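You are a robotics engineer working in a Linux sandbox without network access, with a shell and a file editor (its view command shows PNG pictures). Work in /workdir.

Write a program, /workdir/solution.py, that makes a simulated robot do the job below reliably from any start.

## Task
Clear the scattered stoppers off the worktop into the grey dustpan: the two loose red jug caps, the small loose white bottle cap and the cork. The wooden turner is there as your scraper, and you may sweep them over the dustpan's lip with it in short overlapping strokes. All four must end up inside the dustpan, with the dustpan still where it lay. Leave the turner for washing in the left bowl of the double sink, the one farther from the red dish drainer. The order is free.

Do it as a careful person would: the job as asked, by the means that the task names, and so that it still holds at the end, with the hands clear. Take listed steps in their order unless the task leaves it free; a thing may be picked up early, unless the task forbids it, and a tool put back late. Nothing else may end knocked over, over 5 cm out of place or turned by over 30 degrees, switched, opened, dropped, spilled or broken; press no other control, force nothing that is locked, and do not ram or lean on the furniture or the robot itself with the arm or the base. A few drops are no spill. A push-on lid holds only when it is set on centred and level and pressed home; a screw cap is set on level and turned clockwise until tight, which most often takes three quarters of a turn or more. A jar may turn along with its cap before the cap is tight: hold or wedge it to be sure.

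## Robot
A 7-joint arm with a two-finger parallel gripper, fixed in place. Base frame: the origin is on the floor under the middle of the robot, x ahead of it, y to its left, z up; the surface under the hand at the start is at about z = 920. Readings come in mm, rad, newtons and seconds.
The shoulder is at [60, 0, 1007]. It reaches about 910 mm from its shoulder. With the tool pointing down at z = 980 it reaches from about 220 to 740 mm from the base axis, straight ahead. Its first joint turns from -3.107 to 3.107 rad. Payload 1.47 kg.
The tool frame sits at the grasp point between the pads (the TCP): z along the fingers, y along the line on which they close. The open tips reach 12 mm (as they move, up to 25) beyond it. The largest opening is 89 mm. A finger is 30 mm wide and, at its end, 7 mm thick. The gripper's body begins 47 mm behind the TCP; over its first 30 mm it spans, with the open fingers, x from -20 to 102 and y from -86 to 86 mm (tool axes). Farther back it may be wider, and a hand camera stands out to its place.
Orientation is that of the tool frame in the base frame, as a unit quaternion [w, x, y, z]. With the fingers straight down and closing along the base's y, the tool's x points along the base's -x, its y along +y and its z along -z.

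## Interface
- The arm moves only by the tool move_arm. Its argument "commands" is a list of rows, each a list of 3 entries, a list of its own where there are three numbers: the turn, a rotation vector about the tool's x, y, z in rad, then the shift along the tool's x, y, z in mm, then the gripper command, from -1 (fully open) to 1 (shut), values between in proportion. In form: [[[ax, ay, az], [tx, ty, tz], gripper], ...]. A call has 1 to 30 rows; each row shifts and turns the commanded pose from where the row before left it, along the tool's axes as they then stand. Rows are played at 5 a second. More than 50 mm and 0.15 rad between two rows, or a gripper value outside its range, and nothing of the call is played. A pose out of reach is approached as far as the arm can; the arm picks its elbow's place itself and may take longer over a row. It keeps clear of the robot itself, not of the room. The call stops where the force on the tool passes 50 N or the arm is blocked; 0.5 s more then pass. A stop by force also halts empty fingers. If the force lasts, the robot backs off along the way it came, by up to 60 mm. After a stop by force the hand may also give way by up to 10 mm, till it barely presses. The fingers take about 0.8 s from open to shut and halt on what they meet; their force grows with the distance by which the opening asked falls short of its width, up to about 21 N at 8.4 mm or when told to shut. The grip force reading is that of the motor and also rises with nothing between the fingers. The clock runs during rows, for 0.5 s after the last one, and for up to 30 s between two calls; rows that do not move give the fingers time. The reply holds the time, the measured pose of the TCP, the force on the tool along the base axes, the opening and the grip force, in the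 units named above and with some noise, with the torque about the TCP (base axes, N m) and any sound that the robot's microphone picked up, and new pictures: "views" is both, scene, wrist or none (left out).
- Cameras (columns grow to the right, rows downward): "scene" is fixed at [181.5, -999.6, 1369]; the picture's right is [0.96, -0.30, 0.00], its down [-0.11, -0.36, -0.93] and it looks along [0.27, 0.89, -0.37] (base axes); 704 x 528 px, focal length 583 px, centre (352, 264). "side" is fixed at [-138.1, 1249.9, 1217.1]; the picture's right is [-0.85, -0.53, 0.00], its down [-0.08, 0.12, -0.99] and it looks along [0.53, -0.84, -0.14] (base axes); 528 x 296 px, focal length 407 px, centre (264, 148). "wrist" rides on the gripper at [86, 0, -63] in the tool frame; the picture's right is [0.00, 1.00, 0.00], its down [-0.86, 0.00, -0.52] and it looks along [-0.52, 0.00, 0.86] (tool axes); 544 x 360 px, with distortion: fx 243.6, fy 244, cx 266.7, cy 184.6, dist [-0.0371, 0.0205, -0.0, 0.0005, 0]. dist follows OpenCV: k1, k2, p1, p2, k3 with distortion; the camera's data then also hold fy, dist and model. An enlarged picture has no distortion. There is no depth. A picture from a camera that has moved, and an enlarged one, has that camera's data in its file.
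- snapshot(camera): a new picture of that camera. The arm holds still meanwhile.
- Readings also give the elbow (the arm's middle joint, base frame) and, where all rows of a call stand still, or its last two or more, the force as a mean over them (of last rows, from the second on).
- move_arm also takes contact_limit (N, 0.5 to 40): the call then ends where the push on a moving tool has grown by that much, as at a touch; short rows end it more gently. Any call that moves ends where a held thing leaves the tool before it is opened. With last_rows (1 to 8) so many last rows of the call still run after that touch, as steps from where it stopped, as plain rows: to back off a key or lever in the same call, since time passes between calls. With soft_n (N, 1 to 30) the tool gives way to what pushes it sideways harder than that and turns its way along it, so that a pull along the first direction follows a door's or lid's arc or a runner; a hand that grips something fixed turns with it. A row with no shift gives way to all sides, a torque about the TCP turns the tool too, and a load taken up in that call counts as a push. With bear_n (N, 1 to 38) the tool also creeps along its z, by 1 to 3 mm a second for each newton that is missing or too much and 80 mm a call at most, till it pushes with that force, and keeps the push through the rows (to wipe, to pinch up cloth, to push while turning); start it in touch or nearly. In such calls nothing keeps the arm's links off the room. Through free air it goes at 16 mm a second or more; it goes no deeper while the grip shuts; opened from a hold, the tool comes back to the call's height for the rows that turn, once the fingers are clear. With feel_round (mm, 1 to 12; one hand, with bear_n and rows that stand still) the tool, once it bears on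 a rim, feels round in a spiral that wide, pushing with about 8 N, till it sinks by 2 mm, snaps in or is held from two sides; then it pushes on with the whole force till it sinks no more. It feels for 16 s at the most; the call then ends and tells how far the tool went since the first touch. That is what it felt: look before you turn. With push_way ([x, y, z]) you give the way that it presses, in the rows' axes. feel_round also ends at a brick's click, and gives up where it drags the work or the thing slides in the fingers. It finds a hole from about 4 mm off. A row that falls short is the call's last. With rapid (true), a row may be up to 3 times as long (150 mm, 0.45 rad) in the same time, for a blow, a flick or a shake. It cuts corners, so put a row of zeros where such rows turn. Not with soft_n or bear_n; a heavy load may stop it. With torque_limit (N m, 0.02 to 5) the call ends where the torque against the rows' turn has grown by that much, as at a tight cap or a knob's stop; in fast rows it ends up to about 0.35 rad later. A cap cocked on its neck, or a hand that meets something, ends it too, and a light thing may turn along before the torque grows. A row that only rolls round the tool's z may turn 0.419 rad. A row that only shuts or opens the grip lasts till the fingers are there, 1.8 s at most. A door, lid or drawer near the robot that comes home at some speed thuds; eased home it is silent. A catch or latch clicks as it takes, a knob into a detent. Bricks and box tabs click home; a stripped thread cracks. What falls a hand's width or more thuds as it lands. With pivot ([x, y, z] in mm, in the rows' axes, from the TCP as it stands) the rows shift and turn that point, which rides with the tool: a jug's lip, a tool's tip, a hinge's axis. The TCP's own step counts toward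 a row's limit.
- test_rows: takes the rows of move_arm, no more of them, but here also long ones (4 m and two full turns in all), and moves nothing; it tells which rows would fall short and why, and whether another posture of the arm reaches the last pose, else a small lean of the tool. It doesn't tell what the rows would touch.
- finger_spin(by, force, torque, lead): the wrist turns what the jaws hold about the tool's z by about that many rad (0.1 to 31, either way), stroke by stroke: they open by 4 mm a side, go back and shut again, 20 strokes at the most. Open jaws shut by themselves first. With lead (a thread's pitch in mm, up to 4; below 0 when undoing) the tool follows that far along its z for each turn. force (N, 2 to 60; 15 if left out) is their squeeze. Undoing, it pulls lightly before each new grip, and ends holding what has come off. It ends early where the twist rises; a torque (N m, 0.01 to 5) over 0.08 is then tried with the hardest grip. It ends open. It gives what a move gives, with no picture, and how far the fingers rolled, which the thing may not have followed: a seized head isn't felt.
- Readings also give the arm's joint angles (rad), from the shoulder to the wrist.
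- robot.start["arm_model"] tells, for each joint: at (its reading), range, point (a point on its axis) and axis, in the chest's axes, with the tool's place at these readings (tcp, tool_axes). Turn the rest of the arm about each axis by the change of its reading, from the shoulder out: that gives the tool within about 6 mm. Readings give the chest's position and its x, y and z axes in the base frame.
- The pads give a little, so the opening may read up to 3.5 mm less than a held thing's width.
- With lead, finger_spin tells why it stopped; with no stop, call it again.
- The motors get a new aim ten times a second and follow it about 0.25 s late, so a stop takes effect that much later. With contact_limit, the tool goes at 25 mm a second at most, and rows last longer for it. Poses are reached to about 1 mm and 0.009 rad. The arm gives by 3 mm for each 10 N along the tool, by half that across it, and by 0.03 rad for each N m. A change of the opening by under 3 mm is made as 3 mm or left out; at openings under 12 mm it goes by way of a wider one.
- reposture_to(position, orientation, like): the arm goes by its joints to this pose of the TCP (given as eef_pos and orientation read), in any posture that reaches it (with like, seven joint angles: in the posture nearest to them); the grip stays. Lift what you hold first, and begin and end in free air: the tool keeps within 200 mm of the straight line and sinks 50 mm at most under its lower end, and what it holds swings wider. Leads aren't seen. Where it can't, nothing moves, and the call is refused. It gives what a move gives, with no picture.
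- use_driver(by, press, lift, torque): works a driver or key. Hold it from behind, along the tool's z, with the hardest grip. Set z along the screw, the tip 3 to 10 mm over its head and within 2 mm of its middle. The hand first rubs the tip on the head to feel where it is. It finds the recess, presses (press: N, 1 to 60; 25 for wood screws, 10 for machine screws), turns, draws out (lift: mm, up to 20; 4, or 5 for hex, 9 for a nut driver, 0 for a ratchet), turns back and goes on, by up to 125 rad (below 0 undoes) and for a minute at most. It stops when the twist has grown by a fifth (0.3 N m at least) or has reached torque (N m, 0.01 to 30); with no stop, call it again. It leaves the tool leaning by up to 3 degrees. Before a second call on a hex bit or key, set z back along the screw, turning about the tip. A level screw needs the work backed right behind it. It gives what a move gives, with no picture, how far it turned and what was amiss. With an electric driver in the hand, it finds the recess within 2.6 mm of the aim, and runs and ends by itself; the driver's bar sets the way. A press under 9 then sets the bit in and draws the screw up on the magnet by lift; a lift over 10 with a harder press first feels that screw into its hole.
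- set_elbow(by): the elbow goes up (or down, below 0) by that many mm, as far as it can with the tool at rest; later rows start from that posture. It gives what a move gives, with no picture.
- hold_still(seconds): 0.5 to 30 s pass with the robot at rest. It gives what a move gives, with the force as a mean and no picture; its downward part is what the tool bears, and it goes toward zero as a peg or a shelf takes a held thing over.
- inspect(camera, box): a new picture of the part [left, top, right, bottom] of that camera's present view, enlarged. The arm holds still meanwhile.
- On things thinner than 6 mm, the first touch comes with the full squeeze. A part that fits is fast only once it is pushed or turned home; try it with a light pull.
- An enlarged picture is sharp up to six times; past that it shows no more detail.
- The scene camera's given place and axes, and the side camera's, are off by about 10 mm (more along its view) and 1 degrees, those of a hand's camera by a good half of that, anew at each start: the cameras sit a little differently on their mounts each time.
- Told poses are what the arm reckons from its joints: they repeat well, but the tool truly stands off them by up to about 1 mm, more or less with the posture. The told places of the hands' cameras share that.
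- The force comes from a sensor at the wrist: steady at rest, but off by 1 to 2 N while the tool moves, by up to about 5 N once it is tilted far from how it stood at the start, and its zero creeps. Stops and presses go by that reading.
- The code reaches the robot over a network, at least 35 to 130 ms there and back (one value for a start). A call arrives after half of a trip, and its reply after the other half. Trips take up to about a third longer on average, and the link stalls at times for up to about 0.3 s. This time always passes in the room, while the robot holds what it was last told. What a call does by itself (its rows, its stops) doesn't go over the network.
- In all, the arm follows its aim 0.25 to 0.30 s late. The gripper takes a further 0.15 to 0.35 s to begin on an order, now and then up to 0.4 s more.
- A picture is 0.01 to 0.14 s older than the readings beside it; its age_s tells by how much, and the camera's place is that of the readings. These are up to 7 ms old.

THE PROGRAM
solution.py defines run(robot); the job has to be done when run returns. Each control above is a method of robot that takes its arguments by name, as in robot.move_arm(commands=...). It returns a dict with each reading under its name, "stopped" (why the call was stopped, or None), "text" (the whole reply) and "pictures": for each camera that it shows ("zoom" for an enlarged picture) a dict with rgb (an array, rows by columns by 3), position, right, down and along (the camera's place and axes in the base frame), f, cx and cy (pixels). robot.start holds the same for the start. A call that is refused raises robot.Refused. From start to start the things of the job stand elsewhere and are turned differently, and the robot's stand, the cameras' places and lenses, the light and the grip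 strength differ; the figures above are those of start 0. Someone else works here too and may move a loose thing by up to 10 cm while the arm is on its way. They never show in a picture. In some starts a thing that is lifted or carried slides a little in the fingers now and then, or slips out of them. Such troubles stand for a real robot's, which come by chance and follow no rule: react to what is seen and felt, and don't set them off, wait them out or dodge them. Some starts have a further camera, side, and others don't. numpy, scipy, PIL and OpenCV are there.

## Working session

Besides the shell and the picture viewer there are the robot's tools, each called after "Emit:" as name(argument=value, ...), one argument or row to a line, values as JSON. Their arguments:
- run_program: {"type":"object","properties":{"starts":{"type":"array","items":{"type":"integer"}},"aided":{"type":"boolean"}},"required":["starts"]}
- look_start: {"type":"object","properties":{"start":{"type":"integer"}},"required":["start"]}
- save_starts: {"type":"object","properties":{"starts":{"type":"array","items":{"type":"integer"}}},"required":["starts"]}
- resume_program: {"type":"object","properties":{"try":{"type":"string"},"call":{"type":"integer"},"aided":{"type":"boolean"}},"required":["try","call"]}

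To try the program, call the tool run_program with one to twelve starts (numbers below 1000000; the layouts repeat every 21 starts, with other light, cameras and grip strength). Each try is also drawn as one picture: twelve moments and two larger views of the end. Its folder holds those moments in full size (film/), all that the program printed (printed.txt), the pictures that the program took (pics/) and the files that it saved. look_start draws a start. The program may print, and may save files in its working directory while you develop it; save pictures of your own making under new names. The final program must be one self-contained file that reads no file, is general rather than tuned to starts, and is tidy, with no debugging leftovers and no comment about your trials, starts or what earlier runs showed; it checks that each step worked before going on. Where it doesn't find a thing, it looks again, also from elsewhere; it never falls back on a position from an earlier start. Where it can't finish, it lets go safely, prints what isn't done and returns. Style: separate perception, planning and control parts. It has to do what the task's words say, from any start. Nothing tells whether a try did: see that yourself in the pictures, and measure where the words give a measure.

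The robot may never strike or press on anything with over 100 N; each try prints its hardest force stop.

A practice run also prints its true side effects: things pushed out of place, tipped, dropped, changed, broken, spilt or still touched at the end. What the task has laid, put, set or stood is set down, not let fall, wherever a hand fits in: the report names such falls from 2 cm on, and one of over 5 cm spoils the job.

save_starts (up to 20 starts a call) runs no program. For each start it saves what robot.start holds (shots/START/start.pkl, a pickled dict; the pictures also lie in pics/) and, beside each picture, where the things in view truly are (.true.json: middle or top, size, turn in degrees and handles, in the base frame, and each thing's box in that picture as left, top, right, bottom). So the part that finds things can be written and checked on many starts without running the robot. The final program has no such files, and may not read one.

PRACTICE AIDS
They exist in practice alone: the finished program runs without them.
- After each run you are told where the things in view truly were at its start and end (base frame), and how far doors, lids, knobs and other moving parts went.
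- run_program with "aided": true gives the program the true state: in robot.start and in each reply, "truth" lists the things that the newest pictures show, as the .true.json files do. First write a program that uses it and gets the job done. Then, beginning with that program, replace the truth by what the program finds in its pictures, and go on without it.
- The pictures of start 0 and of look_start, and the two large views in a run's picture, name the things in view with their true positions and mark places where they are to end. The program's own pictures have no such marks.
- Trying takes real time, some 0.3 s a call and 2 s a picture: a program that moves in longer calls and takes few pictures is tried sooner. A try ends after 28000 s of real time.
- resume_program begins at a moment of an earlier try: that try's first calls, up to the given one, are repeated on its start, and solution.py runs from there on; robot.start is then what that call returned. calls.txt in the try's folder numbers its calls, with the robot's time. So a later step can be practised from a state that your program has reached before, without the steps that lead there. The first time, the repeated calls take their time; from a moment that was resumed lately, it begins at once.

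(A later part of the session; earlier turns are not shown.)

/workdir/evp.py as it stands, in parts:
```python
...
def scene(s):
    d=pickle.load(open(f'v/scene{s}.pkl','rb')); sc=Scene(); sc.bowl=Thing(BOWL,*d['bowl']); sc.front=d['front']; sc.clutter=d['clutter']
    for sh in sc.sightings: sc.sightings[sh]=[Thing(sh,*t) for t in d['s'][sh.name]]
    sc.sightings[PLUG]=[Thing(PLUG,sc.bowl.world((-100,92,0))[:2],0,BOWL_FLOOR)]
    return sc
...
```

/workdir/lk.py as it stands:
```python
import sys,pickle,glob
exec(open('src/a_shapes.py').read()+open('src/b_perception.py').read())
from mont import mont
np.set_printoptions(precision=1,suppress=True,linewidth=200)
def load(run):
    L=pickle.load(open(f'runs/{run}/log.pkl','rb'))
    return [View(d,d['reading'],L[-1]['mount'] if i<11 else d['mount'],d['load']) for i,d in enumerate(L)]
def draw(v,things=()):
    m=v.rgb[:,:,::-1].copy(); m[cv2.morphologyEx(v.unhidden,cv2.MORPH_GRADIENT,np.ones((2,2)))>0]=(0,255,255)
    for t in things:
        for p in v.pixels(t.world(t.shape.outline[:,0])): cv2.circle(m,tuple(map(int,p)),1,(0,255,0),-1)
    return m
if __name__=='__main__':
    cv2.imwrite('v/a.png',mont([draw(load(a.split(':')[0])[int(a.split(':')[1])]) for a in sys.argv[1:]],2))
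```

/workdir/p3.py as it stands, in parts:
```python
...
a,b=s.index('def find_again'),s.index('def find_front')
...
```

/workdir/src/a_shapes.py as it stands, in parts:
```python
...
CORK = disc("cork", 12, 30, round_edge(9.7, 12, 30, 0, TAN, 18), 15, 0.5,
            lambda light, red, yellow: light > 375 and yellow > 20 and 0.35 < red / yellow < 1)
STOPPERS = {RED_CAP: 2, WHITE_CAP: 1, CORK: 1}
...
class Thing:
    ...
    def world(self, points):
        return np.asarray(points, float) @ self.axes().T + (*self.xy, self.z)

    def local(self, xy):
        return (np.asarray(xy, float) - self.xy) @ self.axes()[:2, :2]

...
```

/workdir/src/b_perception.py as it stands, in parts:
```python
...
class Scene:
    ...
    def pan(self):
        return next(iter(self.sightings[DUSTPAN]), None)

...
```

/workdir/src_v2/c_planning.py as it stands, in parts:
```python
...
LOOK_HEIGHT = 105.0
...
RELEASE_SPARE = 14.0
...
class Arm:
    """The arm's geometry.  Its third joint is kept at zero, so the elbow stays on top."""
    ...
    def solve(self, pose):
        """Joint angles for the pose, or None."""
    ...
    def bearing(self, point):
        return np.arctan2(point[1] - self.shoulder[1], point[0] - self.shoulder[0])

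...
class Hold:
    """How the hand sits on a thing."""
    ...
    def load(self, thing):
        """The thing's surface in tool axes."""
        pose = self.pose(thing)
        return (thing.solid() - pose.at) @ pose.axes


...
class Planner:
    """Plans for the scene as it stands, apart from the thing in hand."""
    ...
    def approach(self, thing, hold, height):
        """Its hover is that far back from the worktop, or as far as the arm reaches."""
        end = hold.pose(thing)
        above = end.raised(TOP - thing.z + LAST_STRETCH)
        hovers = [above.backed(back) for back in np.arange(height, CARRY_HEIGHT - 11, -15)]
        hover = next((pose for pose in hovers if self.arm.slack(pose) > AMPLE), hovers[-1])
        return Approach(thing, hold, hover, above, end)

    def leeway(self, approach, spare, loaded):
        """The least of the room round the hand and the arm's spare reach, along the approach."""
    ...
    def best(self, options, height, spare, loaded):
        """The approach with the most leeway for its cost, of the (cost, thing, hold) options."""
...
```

Emit:
run_program(
  starts=[46,48,50,53,57,58,60,62],
)

```text
start 46: the program ran to its end; ended at 257 s after 154 calls; force stops 0; side effects: none; picture: runs/024_start46/film.png
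truly, at the start (base frame, mm): lid middle [390.0, 200.0, 927.0], turned -90.0 degrees; dustpan middle [475.0, 460.0, 952.0], turned -25.0 degrees; lid middle [500.0, 130.0, 927.0], turned -90.0 degrees; lid middle [370.0, 90.0, 928.0], turned -90.0 degrees; bottle cork middle [491.0, 246.0, 935.0], turned -178.0 degrees; wooden turner middle [531.0, -76.0, 923.0], turned -70.0 degrees; left sink bowl top [593.0, -379.0, 705.0], turned -90.0 degrees
truly, at the end (base frame, mm): lid middle [520.0, 398.0, 931.0], turned -82.0 degrees; dustpan middle [476.0, 460.0, 952.0], turned -25.0 degrees; lid middle [543.0, 450.0, 931.0], turned -61.0 degrees; lid middle [467.0, 399.0, 932.0], turned -100.0 degrees; bottle cork middle [497.0, 490.0, 938.0], turned 118.0 degrees; wooden turner middle [569.0, -381.0, 708.0], turned -46.0 degrees
truly, parts that move: spray bottle trigger turns from 0 (shut) to 20 (open) degrees: -0 at the start, -0 to -0 on the way, -0 at the end; cutlery cupboard right drawer slides from 0 (shut) to 420 (open) mm: 0 at the start, 0 to 0 on the way, 0 at the end; cutlery cupboard left drawer slides from 0 (shut) to 420 (open) mm: 0 at the start, 0 to 0 on the way, 0 at the end; tap spout turns from 0 (shut) to 80 (open) degrees: 0 at the start, 0 to 0 on the way, 0 at the end; tap lever turns from 0 (shut) to 28 (open) degrees: 0 at the start, 0 to 0 on the way, 0 at the end; sink cupboard left door turns from 0 (shut) to 105 (open) degrees: 0 at the start, 0 to 0 on the way, 0 at the end
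Setback: the fingers did not get round the cork.
Setback: the cork has moved.
Done: the stoppers are in the dustpan and the turner is in the left sink bowl.

start 48: the program ran to its end; ended at 240 s after 139 calls; force stops 0; side effects: none; picture: runs/024_start48/film.png
truly, at the start (base frame, mm): lid middle [170.0, 453.0, 927.0], turned -45.0 degrees; dustpan middle [89.0, 770.0, 952.0], turned -44.0 degrees; lid middle [297.0, 481.0, 927.0], turned -45.0 degrees; lid middle [233.0, 361.0, 928.0], turned -45.0 degrees; bottle cork middle [389.0, 656.0, 935.0], turned 124.0 degrees; wooden turner middle [254.0, 218.0, 923.0], turned 41.0 degrees; left sink bowl top [722.0, 187.0, 705.0], turned -45.0 degrees
truly, at the end (base frame, mm): lid middle [91.0, 662.0, 931.0], turned -74.0 degrees; dustpan middle [89.0, 770.0, 952.0], turned -44.0 degrees; lid middle [122.0, 713.0, 931.0], turned -23.0 degrees; lid middle [160.0, 753.0, 932.0], turned -47.0 degrees; bottle cork middle [61.0, 718.0, 939.0], turned -148.0 degrees; wooden turner middle [691.0, 181.0, 708.0], turned 0.0 degrees; left sink bowl top [722.0, 187.0, 705.0], turned -45.0 degrees
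truly, parts that move: cutlery cupboard right drawer slides from 0 (shut) to 420 (open) mm: 0 at the start, 0 to 0 on the way, 0 at the end; cutlery cupboard left drawer slides from 0 (shut) to 420 (open) mm: 0 at the start, 0 to 0 on the way, 0 at the end; spray bottle trigger turns from 0 (shut) to 20 (open) degrees: -0 at the start, -0 to -0 on the way, -0 at the end; tap spout turns from 0 (shut) to 80 (open) degrees: 0 at the start, 0 to 0 on the way, 0 at the end; sink cupboard left door turns from 0 (shut) to 105 (open) degrees: 0 at the start, 0 to 0 on the way, 0 at the end; tap lever turns from 0 (shut) to 28 (open) degrees: 0 at the start, 0 to 0 on the way, 0 at the end
Done: the stoppers are in the dustpan and the turner is in the left sink bowl.

start 50: the program ran to its end; ended at 244 s after 142 calls; force stops 0; side effects: none; picture: runs/024_start50/film.png
truly, at the start (base frame, mm): lid middle [440.0, 200.0, 927.0], turned -90.0 degrees; dustpan middle [466.0, 490.0, 952.0], turned -178.0 degrees; lid middle [550.0, 130.0, 927.0], turned -90.0 degrees; lid middle [420.0, 90.0, 928.0], turned -90.0 degrees; bottle cork middle [695.0, 430.0, 935.0], turned 84.0 degrees; wooden turner middle [694.0, -69.0, 923.0], turned 164.0 degrees; left sink bowl top [642.0, -379.0, 705.0], turned -90.0 degrees
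truly, at the end (base frame, mm): lid middle [401.0, 526.0, 931.0], turned -61.0 degrees; dustpan middle [466.0, 490.0, 952.0], turned -178.0 degrees; lid middle [403.0, 450.0, 931.0], turned -51.0 degrees; lid middle [447.0, 546.0, 932.0], turned -67.0 degrees; bottle cork middle [451.0, 432.0, 939.0], turned 9.0 degrees; wooden turner middle [622.0, -361.0, 708.0], turned 135.0 degrees; left sink bowl top [642.0, -379.0, 705.0], turned -90.0 degrees
truly, parts that move: cutlery cupboard right drawer slides from 0 (shut) to 420 (open) mm: 0 at the start, 0 to 0 on the way, 0 at the end; cutlery cupboard left drawer slides from 0 (shut) to 420 (open) mm: 0 at the start, 0 to 0 on the way, 0 at the end; spray bottle trigger turns from 0 (shut) to 20 (open) degrees: -0 at the start, -0 to -0 on the way, -0 at the end; tap spout turns from 0 (shut) to 80 (open) degrees: 0 at the start, 0 to 0 on the way, 0 at the end; sink cupboard left door turns from 0 (shut) to 105 (open) degrees: 0 at the start, 0 to 0 on the way, 0 at the end; tap lever turns from 0 (shut) to 28 (open) degrees: 0 at the start, 0 to 0 on the way, 0 at the end
Done: the stoppers are in the dustpan and the turner is in the left sink bowl.

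start 53: the program ran to its end; ended at 249 s after 142 calls; force stops 0; side effects: none; picture: runs/024_start53/film.png
truly, at the start (base frame, mm): lid middle [523.0, -99.0, 927.0], turned -135.0 degrees; dustpan middle [834.0, 126.0, 952.0], turned 53.0 degrees; lid middle [552.0, -226.0, 927.0], turned -135.0 degrees; lid middle [431.0, -163.0, 928.0], turned -135.0 degrees; bottle cork middle [680.0, -351.0, 935.0], turned 50.0 degrees; wooden turner middle [396.0, -429.0, 923.0], turned -152.0 degrees; left sink bowl top [257.0, -651.0, 705.0], turned -135.0 degrees
truly, at the end (base frame, mm): lid middle [838.0, 190.0, 931.0], turned -110.0 degrees; dustpan middle [834.0, 126.0, 952.0], turned 53.0 degrees; lid middle [906.0, 154.0, 931.0], turned -99.0 degrees; lid middle [792.0, 162.0, 931.0], turned -14.0 degrees; bottle cork middle [868.0, 135.0, 939.0], turned 110.0 degrees; wooden turner middle [253.0, -627.0, 708.0], turned -90.0 degrees
truly, parts that move: cutlery cupboard right drawer slides from 0 (shut) to 420 (open) mm: 0 at the start, 0 to 0 on the way, 0 at the end; cutlery cupboard left drawer slides from 0 (shut) to 420 (open) mm: 0 at the start, 0 to 0 on the way, 0 at the end; spray bottle trigger turns from 0 (shut) to 20 (open) degrees: -0 at the start, -0 to -0 on the way, -0 at the end; tap spout turns from 0 (shut) to 80 (open) degrees: 0 at the start, 0 to 0 on the way, 0 at the end; tap lever turns from 0 (shut) to 28 (open) degrees: 0 at the start, 0 to 0 on the way, 0 at the end
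Done: the stoppers are in the dustpan and the turner is in the left sink bowl.

start 57: the program ran to its end; ended at 471 s after 278 calls; force stops 0; side effects: none; picture: runs/024_start57/film.png
truly, at the start (base frame, mm): lid middle [170.0, 453.0, 927.0], turned -45.0 degrees; dustpan middle [-13.0, 765.0, 952.0], turned 36.0 degrees; lid middle [297.0, 481.0, 927.0], turned -45.0 degrees; lid middle [233.0, 361.0, 928.0], turned -45.0 degrees; bottle cork middle [239.0, 603.0, 935.0], turned 40.0 degrees; wooden turner middle [479.0, 433.0, 923.0], turned -128.0 degrees; left sink bowl top [722.0, 187.0, 705.0], turned -45.0 degrees
truly, at the end (base frame, mm): lid middle [63.0, 761.0, 931.0], turned -38.0 degrees; dustpan middle [-13.0, 765.0, 952.0], turned 36.0 degrees; lid middle [29.0, 820.0, 931.0], turned -15.0 degrees; lid middle [26.0, 721.0, 931.0], turned -75.0 degrees; bottle cork middle [239.0, 603.0, 935.0], turned 40.0 degrees; wooden turner middle [710.0, 174.0, 708.0], turned -180.0 degrees; left sink bowl top [722.0, 187.0, 705.0], turned -45.0 degrees
truly, parts that move: cutlery cupboard right drawer slides from 0 (shut) to 420 (open) mm: 0 at the start, 0 to 0 on the way, 0 at the end; tap spout turns from 0 (shut) to 80 (open) degrees: 0 at the start, 0 to 0 on the way, 0 at the end; sink cupboard left door turns from 0 (shut) to 105 (open) degrees: 0 at the start, 0 to 0 on the way, 0 at the end
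Setback: the red cap did not get down to its place.
Setback: the red cap slipped out of the fingers.
Setback: there is no room for the hand with the cork.
Setback: there is no room for the hand with the cork.
Setback: there is no room for the hand with the cork.
Setback: there is no room for the hand with the cork.
Setback: there is no room for the hand with the cork.
Setback: there is no room for the hand with the cork.
Setback: there is no room for the hand with the cork.
Setback: there is no room for the hand with the cork.
Setback: there is no room for the hand with the cork.
Setback: there is no room for the hand with the cork.
Setback: there is no room for the hand with the cork.
Setback: there is no room for the hand with the cork.
Setback: there is no room for the hand with the cork.
Setback: there is no room for the hand with the cork.
Setback: there is no room for the hand with the cork.
Setback: there is no room for the hand with the cork.
Setback: there is no room for the hand with the cork.
Setback: there is no room for the hand with the cork.
Setback: there is no room for the hand with the cork.
Setback: there is no room for the hand with the cork.
Setback: there is no room for the hand with the cork.
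Setback: there is no room for the hand with the cork.
Setback: there is no room for the hand with the cork.
Setback: there is no room for the hand with the cork.
Not done: the cork is not in the dustpan.

start 58: the program ran to its end; ended at 227 s after 142 calls; force stops 0; side effects: none; picture: runs/024_start58/film.png
truly, at the start (base frame, mm): lid middle [170.0, 453.0, 927.0], turned -45.0 degrees; dustpan middle [13.0, 683.0, 952.0], turned -98.0 degrees; lid middle [297.0, 481.0, 927.0], turned -45.0 degrees; lid middle [233.0, 361.0, 928.0], turned -45.0 degrees; bottle cork middle [266.0, 405.0, 935.0], turned 21.0 degrees; wooden turner middle [516.0, 375.0, 923.0], turned -76.0 degrees; left sink bowl top [722.0, 187.0, 705.0], turned -45.0 degrees
truly, at the end (base frame, mm): lid middle [-35.0, 625.0, 931.0], turned -30.0 degrees; dustpan middle [13.0, 683.0, 952.0], turned -98.0 degrees; lid middle [42.0, 613.0, 931.0], turned 23.0 degrees; lid middle [-46.0, 674.0, 932.0], turned -7.0 degrees; bottle cork middle [67.0, 659.0, 939.0], turned 27.0 degrees; wooden turner middle [692.0, 183.0, 708.0], turned 0.0 degrees; left sink bowl top [722.0, 187.0, 705.0], turned -45.0 degrees
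truly, parts that move: cutlery cupboard right drawer slides from 0 (shut) to 420 (open) mm: 0 at the start, 0 to 0 on the way, 0 at the end; cutlery cupboard left drawer slides from 0 (shut) to 420 (open) mm: 0 at the start, 0 to 0 on the way, 0 at the end; spray bottle trigger turns from 0 (shut) to 20 (open) degrees: -0 at the start, -0 to -0 on the way, -0 at the end; tap spout turns from 0 (shut) to 80 (open) degrees: 0 at the start, 0 to 0 on the way, 0 at the end; sink cupboard left door turns from 0 (shut) to 105 (open) degrees: 0 at the start, 0 to 0 on the way, 0 at the end; tap lever turns from 0 (shut) to 28 (open) degrees: 0 at the start, 0 to 0 on the way, 0 at the end
Done: the stoppers are in the dustpan and the turner is in the left sink bowl.

start 60: the program ran to its end; ended at 231 s after 135 calls; force stops 0; side effects: none; picture: runs/024_start60/film.png
truly, at the start (base frame, mm): lid middle [390.0, 250.0, 927.0], turned -90.0 degrees; dustpan middle [439.0, 506.0, 952.0], turned -122.0 degrees; lid middle [500.0, 180.0, 927.0], turned -90.0 degrees; lid middle [370.0, 140.0, 928.0], turned -90.0 degrees; bottle cork middle [668.0, 378.0, 935.0], turned 26.0 degrees; wooden turner middle [443.0, -50.0, 923.0], turned -64.0 degrees; left sink bowl top [593.0, -329.0, 705.0], turned -90.0 degrees
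truly, at the end (base frame, mm): lid middle [439.0, 429.0, 931.0], turned -80.0 degrees; dustpan middle [439.0, 506.0, 952.0], turned -122.0 degrees; lid middle [374.0, 470.0, 931.0], turned -95.0 degrees; lid middle [467.0, 473.0, 932.0], turned -65.0 degrees; bottle cork middle [383.0, 522.0, 939.0], turned 72.0 degrees; wooden turner middle [574.0, -332.0, 708.0], turned -45.0 degrees
truly, parts that move: spray bottle trigger turns from 0 (shut) to 20 (open) degrees: -0 at the start, -0 to -0 on the way, -0 at the end; cutlery cupboard right drawer slides from 0 (shut) to 420 (open) mm: 0 at the start, 0 to 0 on the way, 0 at the end; cutlery cupboard left drawer slides from 0 (shut) to 420 (open) mm: 0 at the start, 0 to 0 on the way, 0 at the end; tap spout turns from 0 (shut) to 80 (open) degrees: 0 at the start, 0 to 0 on the way, 0 at the end; tap lever turns from 0 (shut) to 28 (open) degrees: 0 at the start, 0 to 0 on the way, 0 at the end
Done: the stoppers are in the dustpan and the turner is in the left sink bowl.

start 62: the program ran to its end; ended at 255 s after 147 calls; force stops 0; side effects: none; picture: runs/024_start62/film.png
truly, at the start (base frame, mm): lid middle [523.0, -99.0, 927.0], turned -135.0 degrees; dustpan middle [780.0, 76.0, 952.0], turned 119.0 degrees; lid middle [552.0, -226.0, 927.0], turned -135.0 degrees; lid middle [431.0, -163.0, 928.0], turned -135.0 degrees; bottle cork middle [530.0, -168.0, 935.0], turned 60.0 degrees; wooden turner middle [312.0, -325.0, 923.0], turned -131.0 degrees; left sink bowl top [257.0, -651.0, 705.0], turned -135.0 degrees
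truly, at the end (base frame, mm): lid middle [716.0, 115.0, 931.0], turned -83.0 degrees; dustpan middle [780.0, 76.0, 952.0], turned 119.0 degrees; lid middle [765.0, 142.0, 931.0], turned -84.0 degrees; lid middle [744.0, 63.0, 931.0], turned -166.0 degrees; bottle cork middle [815.0, 130.0, 939.0], turned 69.0 degrees; wooden turner middle [257.0, -622.0, 708.0], turned -90.0 degrees; left sink bowl top [257.0, -651.0, 705.0], turned -135.0 degrees
truly, parts that move: tap spout turns from 0 (shut) to 80 (open) degrees: 0 at the start, 0 to 0 on the way, 0 at the end; tap lever turns from 0 (shut) to 28 (open) degrees: 0 at the start, 0 to 0 on the way, 0 at the end
Done: the stoppers are in the dustpan and the turner is in the left sink bowl.
```

```bash
cd /workdir && python brief.py 024; grep -h "again" runs/024_*/out.txt | grep tur | awk '{print $2,$3,$4,$6,$7,$9}' | paste - - - - - | head -20
```

```text
start46 SURVEY r/L0/lee16/h4.1/w44.9 r/L0/lee15/h4.3/w44.0 w/L0/lee12/h4.4/w31.2 [#20 the fingers did not get round the cork t 160.4] (#21 cor d65 0.98) [#21 the cork has moved t 161.8] c/L0/lee16/h3.8/w23.5 t/L0/lee16/h-0.1/w19.6
start48 SURVEY r/L0/lee16/h3.9/w44.8 r/L10/lee16/h3.3/w44.5 w/L20/lee16/h3.2/w31.2 c/L20/lee15/h3.6/w23.2 t/L0/lee16/h-0.4/w19.5
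start50 SURVEY r/L0/lee16/h3.9/w44.9 r/L0/lee16/h3.6/w43.9 w/L10/lee14/h3.1/w31.2 c/L25/lee16/h3.6/w23.2 (#23 tur d0 0.82) t/L0/lee16/h-0.4/w19.6
start53 SURVEY r/L25/lee13/h0.8/w44.6 r/L40/lee9/h1.0/w44.6 w/L20/lee6/h1.4/w31.7 c/L30/lee4/h0.9/w23.0 t/L0/lee16/h-2.1/w19.4
start57 SURVEY STOP:stopped in row 3: the held thing left the tool; the c r/L20/lee16/h30.1/w27.9 [#12 the red cap did not get down to its place t 75.1] (#13 red d23 0.99) [#13 the red cap slipped out of the fingers t 77.8] r/L30/lee13/h3.4/w44.5 w/L20/lee8/h3.4/w31.3 [#20 there is no room for the hand with the cork t 151.8] [#21 there is no room for the hand with the cork t 154.7] [#22 there is no room for the hand with the cork t 154.7] [#25 there is no room for the hand with the cork t 194.1] [#26 there is no room for the hand with the cork t 194.1] [#27 there is no room for the hand with the cork t 194.1] t/L0/lee16/h-0.7/w19.7 [#31 there is no room for the hand with the cork t 234.8] [#32 there is no room for the hand with the cork t 234.8] [#33 there is no room for the hand with the cork t 234.8] SURVEY [#45 there is no room for the hand with the cork t 279.1] [#46 there is no room for the hand with the cork t 279.1] [#47 there is no room for the hand with the cork t 279.1] SURVEY [#59 there is no room for the hand with the cork t 327.3] [#60 there is no room for the hand with the cork t 327.3] [#61 there is no room for the hand with the cork t 327.3] SURVEY [#73 there is no room for the hand with the cork t 370.6] [#74 there is no room for the hand with the cork t 370.6] [#75 there is no room for the hand with the cork t 370.6] SURVEY [#87 there is no room for the hand with the cork t 417.5] [#88 there is no room for the hand with the cork t 417.5] [#89 there is no room for the hand with the cork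 t 417.5] SURVEY [#101 there is no room for the hand with the cork t 463.0] [#102 there is no room for the hand with the cork t 463.0] [#103 there is no room for the hand with the cork t 463.0]
start58 SURVEY r/L0/lee16/h4.6/w44.0 r/L0/lee16/h4.2/w44.8 w/L10/lee14/h4.7/w31.2 c/L0/lee14/h3.9/w23.6 (#22 cor( NONE) TAKE:t h-1.5 t/L0/lee16/h0.8/w20.0
start60 SURVEY r/L0/lee16/h3.3/w44.0 r/L0/lee16/h3.4/w44.8 (#18 dus d7 0.73) w/L0/lee16/h3.8/w31.6 (#21 dus d8 0.75) c/L10/lee16/h3.2/w23.2 t/L0/lee16/h-0.7/w19.6
start62 SURVEY r/L0/lee16/h4.6/w44.8 r/L10/lee15/h4.7/w44.8 w/L10/lee16/h4.6/w31.6 c/L20/lee16/h4.6/w23.2 t/L0/lee16/h0.5/w19.6
#25 tur(531,-77,20) 0.95 tur(531,-77,20) 0.96 0.5	#26 tur(531,-77,20) 0.96 tur(531,-77,20) 0.95 0.5	#27 tur(463,-266,45) 1.00 tur(463,-266,45) 0.90 0.6	#28 tur(463,-266,45) 0.90 tur(463,-266,45) 0.92 0.4	#29 tur(569,-381,45) 1.00 tur(569,-381,45) 0.94 0.7
#23 tur(253,220,131) 0.90 tur(253,220,131) 0.88 0.7	#24 tur(253,220,131) 0.88 tur(253,220,131) 0.81 0.7	#25 tur(548,179,90) 1.00 tur(548,179,90) 0.89 0.5	#26 tur(548,179,90) 0.89 tur(548,179,90) 0.90 0.7	#27 tur(690,185,90) 1.00 tur(690,185,90) 0.95 0.5
#23 tur(696,-69,-106) 0.88 tur(696,-69,-106) 0.82 0.7	#24 tur(696,-69,-106) 0.82 tur(696,-65,-106) 0.96 0.6	#25 tur(518,-264,-135) 1.00 tur(518,-264,-135) 0.90 0.6	#26 tur(518,-264,-135) 0.90 tur(518,-264,-135) 0.92 0.5	#27 tur(622,-360,-135) 1.00 tur(622,-360,-135) 0.93 0.4
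#23 tur(394,-432,-62) 0.90 tur(394,-432,-62) 0.96 0.4	#24 tur(394,-432,-62) 0.96 tur(394,-432,-62) 0.95 0.7	#25 tur(247,-483,-1) 1.00 tur(247,-483,-1) 0.89 0.6	#26 tur(247,-483,-1) 0.89 tur(247,-483,-1) 0.75 0.5	#27 tur(253,-626,-1) 1.00 tur(253,-626,-1) 0.94 0.5
#23 tur(480,433,-38) 0.90 tur(480,433,-38) 0.95 0.6	#24 tur(480,433,-38) 0.95 tur(480,433,-38) 0.93 0.7	#28 tur(554,179,-90) 1.00 tur(554,179,-90) 0.90 0.5	#29 tur(554,179,-90) 0.90 tur(554,179,-90) 0.97 0.5	#30 tur(709,172,-90) 1.00 tur(709,172,-90) 0.92 0.6
#24 tur(516,375,14) 0.89 tur(516,375,14) 0.94 0.4	#25 tur(516,375,14) 0.94 tur(516,375,14) 0.92 0.6	#26 tur(550,174,90) 1.00 tur(550,174,90) 0.91 0.5	#27 tur(550,174,90) 0.91 tur(550,174,90) 0.91 0.7	#28 tur(693,182,90) 1.00 tur(693,182,90) 0.94 0.4
#23 tur(443,-50,27) 0.94 tur(443,-50,27) 0.95 0.7	#24 tur(443,-50,27) 0.95 tur(443,-50,27) 0.95 0.7	#25 tur(472,-213,44) 1.00 tur(472,-213,44) 0.90 0.6	#26 tur(472,-213,44) 0.90 tur(474,-215,45) 0.95 0.7	#27 tur(575,-330,44) 1.00 tur(575,-330,44) 0.97 0.7
#23 tur(313,-325,-41) 0.93 tur(313,-325,-41) 0.90 0.6	#24 tur(313,-325,-41) 0.90 tur(313,-325,-41) 0.94 0.5	#25 tur(252,-480,-0) 1.00 tur(252,-480,-0) 0.90 0.7	#26 tur(252,-480,-0) 0.90 tur(252,-480,-0) 0.89 0.5	#27 tur(257,-622,-0) 1.00 tur(257,-622,-0) 0.93 0.5
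```

```bash
cd /workdir && export OMP_NUM_THREADS=1 && cat evp.py; grep -E "survey|review #(1[2-9])" runs/024_start57/out.txt | head -12 | cut -c1-220; python lk.py 024_start57:19 024_start53:22 024_start58:22 024_start58:23
```

```text
from ev import *
exec(open('src/c_planning.py').read())
def scene(s):
    d=pickle.load(open(f'v/scene{s}.pkl','rb')); sc=Scene(); sc.bowl=Thing(BOWL,*d['bowl']); sc.front=d['front']; sc.clutter=d['clutter']
    for sh in sc.sightings: sc.sightings[sh]=[Thing(sh,*t) for t in d['s'][sh.name]]
    sc.sightings[PLUG]=[Thing(PLUG,sc.bowl.world((-100,92,0))[:2],0,BOWL_FLOOR)]
    return sc
def worst(P,way,opening,load):
    m=99
    for a,b in zip(way,way[1:]):
        for q in np.linspace(a,b,30): m=min(m,P.clearance(*P.arm.forward(q)[:2],opening,load))
    return m
def plan(s,sc=None,quiet=False):
    sc=sc or scene(s); arm=Arm(pickle.load(open(f'shots/{s%21}/start.pkl','rb'))); out=[]; t=time.time()
    q=arm.solve(arm.high_pose(1.6)); deg=np.degrees
    for th in sc.waiting():
        P=Planner(arm,sc,th); a=P.take(th)
        if a is None: out.append(th.shape.name[:3]+' NONE'); continue
        if sc.needs_shift(th):
            b=P.shift(th,a.hold); out.append('S L%.0f al%.0f a%.0f %.0f/%.0f h%.0f'%(deg(a.hold.lean),a.hold.along,deg(wrapped(a.end.heading-arm.bearing(th.xy))),a.leeway,b.leeway,b.poses[1].at[2]-a.end.at[2]))
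            sc.forget(th); th=sc.across_corner(th); sc.note(TURNER,[th]); P=Planner(arm,sc,th); a=P.take(th)
        b=P.put(th,a.hold); load=a.hold.load(th)
        w1=P.route(q,a.hover,WIDE_OPEN,None); m1=worst(P,[q]+w1,WIDE_OPEN,None)
        q=arm.solve(a.above.backed(CARRY_HEIGHT)); q=arm.solve(a.hover) if q is None else q
        w2=P.route(q,b.hover,th.shape.width,load); m2=worst(P,[q]+w2,th.shape.width,load); q=w2[-1]
        site=sc.pan if th.shape.is_round else sc.bowl
        out.append('%s L%.0f %.0f/%.0f a%.0f/%.0f @%.0f,%.0f w%d:%.0f,%d:%.0f'%(th.shape.name[0],deg(a.hold.lean),a.leeway,b.leeway,deg(wrapped(a.end.heading-arm.bearing(th.xy))),deg(wrapped(b.end.heading-arm.bearing(b.thing.xy))),*site.local(b.thing.xy),len(w1),m1,len(w2),m2))
        sc.forget(th); sc.note(th.shape,[b.thing])
    o=Planner(arm,sc).overlook(sc.pan)
    print(s,'|'.join(out[4:] if len(sys.argv)>1 else out),'' if o else 'NOLOOK','%.0fs'%(time.time()-t),flush=True)
if __name__=='__main__':
    from multiprocessing import Pool
    Pool(2).map(plan,range(21,42),1)
survey lef(724,186,45) 0.77 dus(-11,765,36) 0.82 red(170,453) 0.93 red(298,482) 0.92 whi(235,361) 0.90 cor(240,603) 0.82 tur(480,433,-38) 0.90 sin(590,181) 0.86
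review #12 dus(-11,765,36) 0.82 -> dus(-11,765,36) 0.88 |
review #13 red(62,737) 1.00 -> red(64,760) 0.99 |
review #14 red(298,480) 0.94 -> red(297,480) 0.99 | whi(235,361) 0.90 cor(240,603) 0.93
review #15 dus(-11,765,36) 0.88 -> dus(-11,765,36) 0.88 | red(64,760) 0.99
review #16 red(29,818) 1.00 -> red(30,819) 0.99 | red(64,759) 0.99
review #17 whi(235,361) 0.90 -> whi(235,361) 1.00 |
review #18 dus(-11,765,36) 0.88 -> dus(-11,765,36) 0.84 | red(64,760) 1.00 red(30,821) 1.00
review #19 whi(26,722) 1.00 -> whi(26,720) 0.99 | red(64,760) 1.00 red(29,822) 1.00
survey lef(724,186,45) 0.77 dus(-11,765,36) 0.00 red(62,764) 0.93 red(28,824) 0.93 whi(25,723) 0.95 cor(240,603) 0.82 tur(713,174,-90) 0.90 sin(590,181) 0.86
survey lef(724,186,45) 0.77 dus(-11,765,36) 0.00 red(62,764) 0.94 red(27,824) 0.93 whi(26,723) 0.96 cor(240,604) 0.83 tur(713,175,-90) 0.90 sin(590,181) 0.86
survey lef(724,186,45) 0.77 dus(-11,765,36) 0.00 red(28,823) 0.93 red(62,764) 0.93 whi(26,723) 0.95 cor(240,603) 0.82 tur(713,175,-90) 0.90 sin(590,181) 0.86
```

View /workdir/v/a.png

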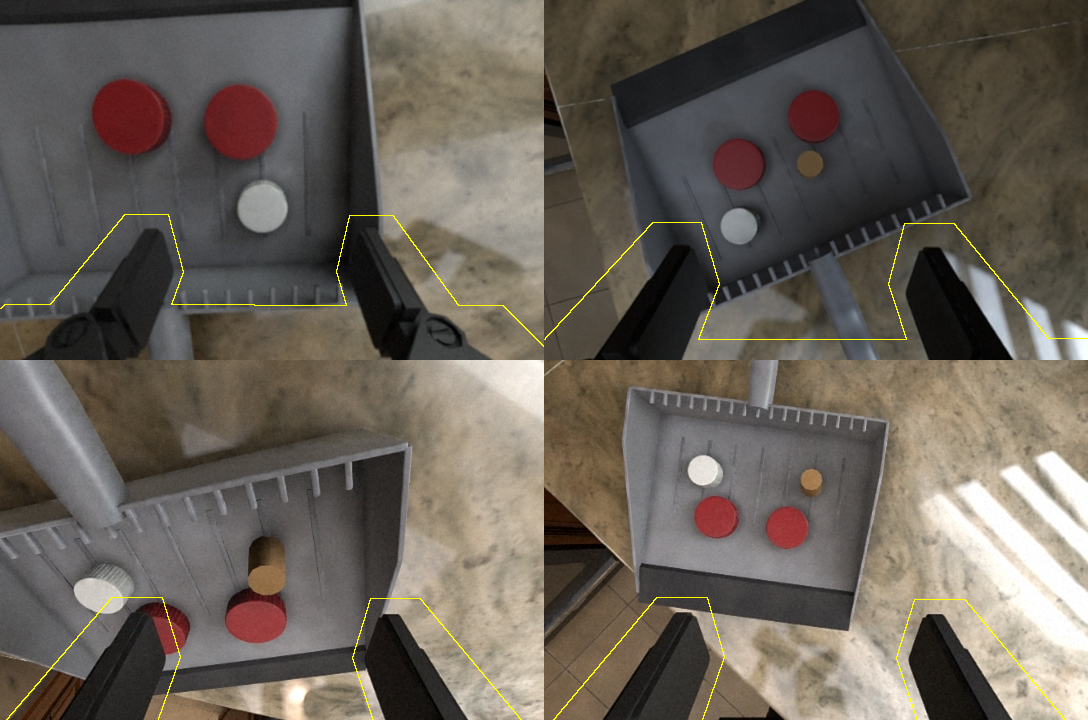

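```bash
cd /workdir && export OMP_NUM_THREADS=1 && nproc && cat > t8.py <<'EOF'
from evp import *
for s in (36,32):
    sc=scene(s); arm=Arm(pickle.load(open(f'shots/{s%21}/start.pkl','rb')))
    print('layout',s%21,'pan',sc.pan.xy,np.degrees(sc.pan.yaw),'shoulder in pan',sc.pan.local(arm.shoulder[:2]),'len',arm.length,arm.wrist_back,arm.wrist_aside)
    for sh in STOPPERS: sc.sightings[sh]=[]
    P=Planner(arm,sc)
    print('y:    '+' '.join('%6d'%y for y in range(-95,96,19)))
    for x in range(-20,101,12):
        row=[]
        for y in range(-95,96,19):
            xy=sc.pan.world((x,y,0))[:2]; best=(-99,0)
            for lean in (0,10,20,25,30,35,40,45,50,55):
                h=Hold(np.radians(lean),0)
                for aside in range(-80,81,20):
                    th=Thing(CORK,xy,arm.bearing(xy)+np.radians(aside)); a=P.approach(th,h,LOOK_HEIGHT); l=P.leeway(a,RELEASE_SPARE,True)
                    if l>best[0]+.5 and best[0]<16 and arm.solve(a.hover) is not None and arm.solve(a.end) is not None: best=(l,lean)
            row.append('%3.0f/%02d'%best if best[0]>0 else '     .')
        print('x%4d'%x,' '.join(row))
EOF
python t8.py
```

```text
1
layout 15 pan [-11.1 766.8] 36.58580840148652 shoulder in pan [-400.1 -658.2] len 648.8395048477764 246.80916787133583 75.98819368333253
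y:       -95    -76    -57    -38    -19      0     19     38     57     76     95
x -20      .      .      .      .      .      .      .      .      .      .      .
x  -8      .      .      .      .      .      .      .      .      .      .      .
x   4      .      .   8/20   3/35      .      .      .      .      .      .      .
x  16   2/10   5/30   8/20  10/20   8/40   8/45   6/55   1/35      .      .      .
x  28   3/10  10/20  10/20  10/20  12/25  10/50   7/25   6/30   4/35   2/55      .
x  40   3/10  12/20  13/20  14/20  12/45  11/25  12/40  12/45  12/55   3/55      .
x  52   2/10  16/20  17/20  16/20  21/25  17/30  23/45  20/50  13/55   9/45   3/55
x  64   1/10  16/20  22/20  26/25  22/25  18/30  17/35  16/40  18/45  17/55   2/55
x  76   2/20  17/20  16/20  23/25  27/30  20/30  22/35  23/40  22/45  18/55      .
x  88   3/20  18/20  16/20  23/25  19/30  22/35  22/40  17/40  24/50  12/55      .
x 100   6/20  19/25  21/25  27/30  20/30  24/35  25/40  24/45  20/50  10/55      .
layout 11 pan [834.9 126.4] 52.68914779256666 shoulder in pan [-570.3  539.6] len 648.776703338277 246.78405087383263 76.06235907056805
y:       -95    -76    -57    -38    -19      0     19     38     57     76     95
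x -20      .      .      .      .      .      .      .      .      .      .      .
x  -8      .      .      .      .      .      .      .      .      .      .      .
x   4      .      .      .      .      .      .   3/25   3/25   7/20      .      .
x  16      .      .      .   1/30   4/35   4/25   8/30  11/25   7/20   2/30      .
x  28      .      .   2/35   2/35   5/30   6/25  10/25  14/30  10/20   9/25      .
x  40      .      .   0/40   3/35   5/30   9/30  12/30  14/25  12/20   8/20      .
x  52      .   0/45   5/40  10/55  11/35  11/35  15/30  15/30  13/25   7/20      .
x  64      .   5/55  10/50  13/45  13/40  17/35  19/35  23/30  20/30   9/25      .
x  76      .   0/50  13/55  16/50  17/45  22/40  20/35  17/35  17/30  10/25      .
x  88      .   1/55   7/55  17/55  18/45  20/45  18/40  19/35  16/35  11/30   2/30
x 100      .      .   5/55  14/55  20/50  20/45  18/40  19/40  17/35  11/35   4/35
```

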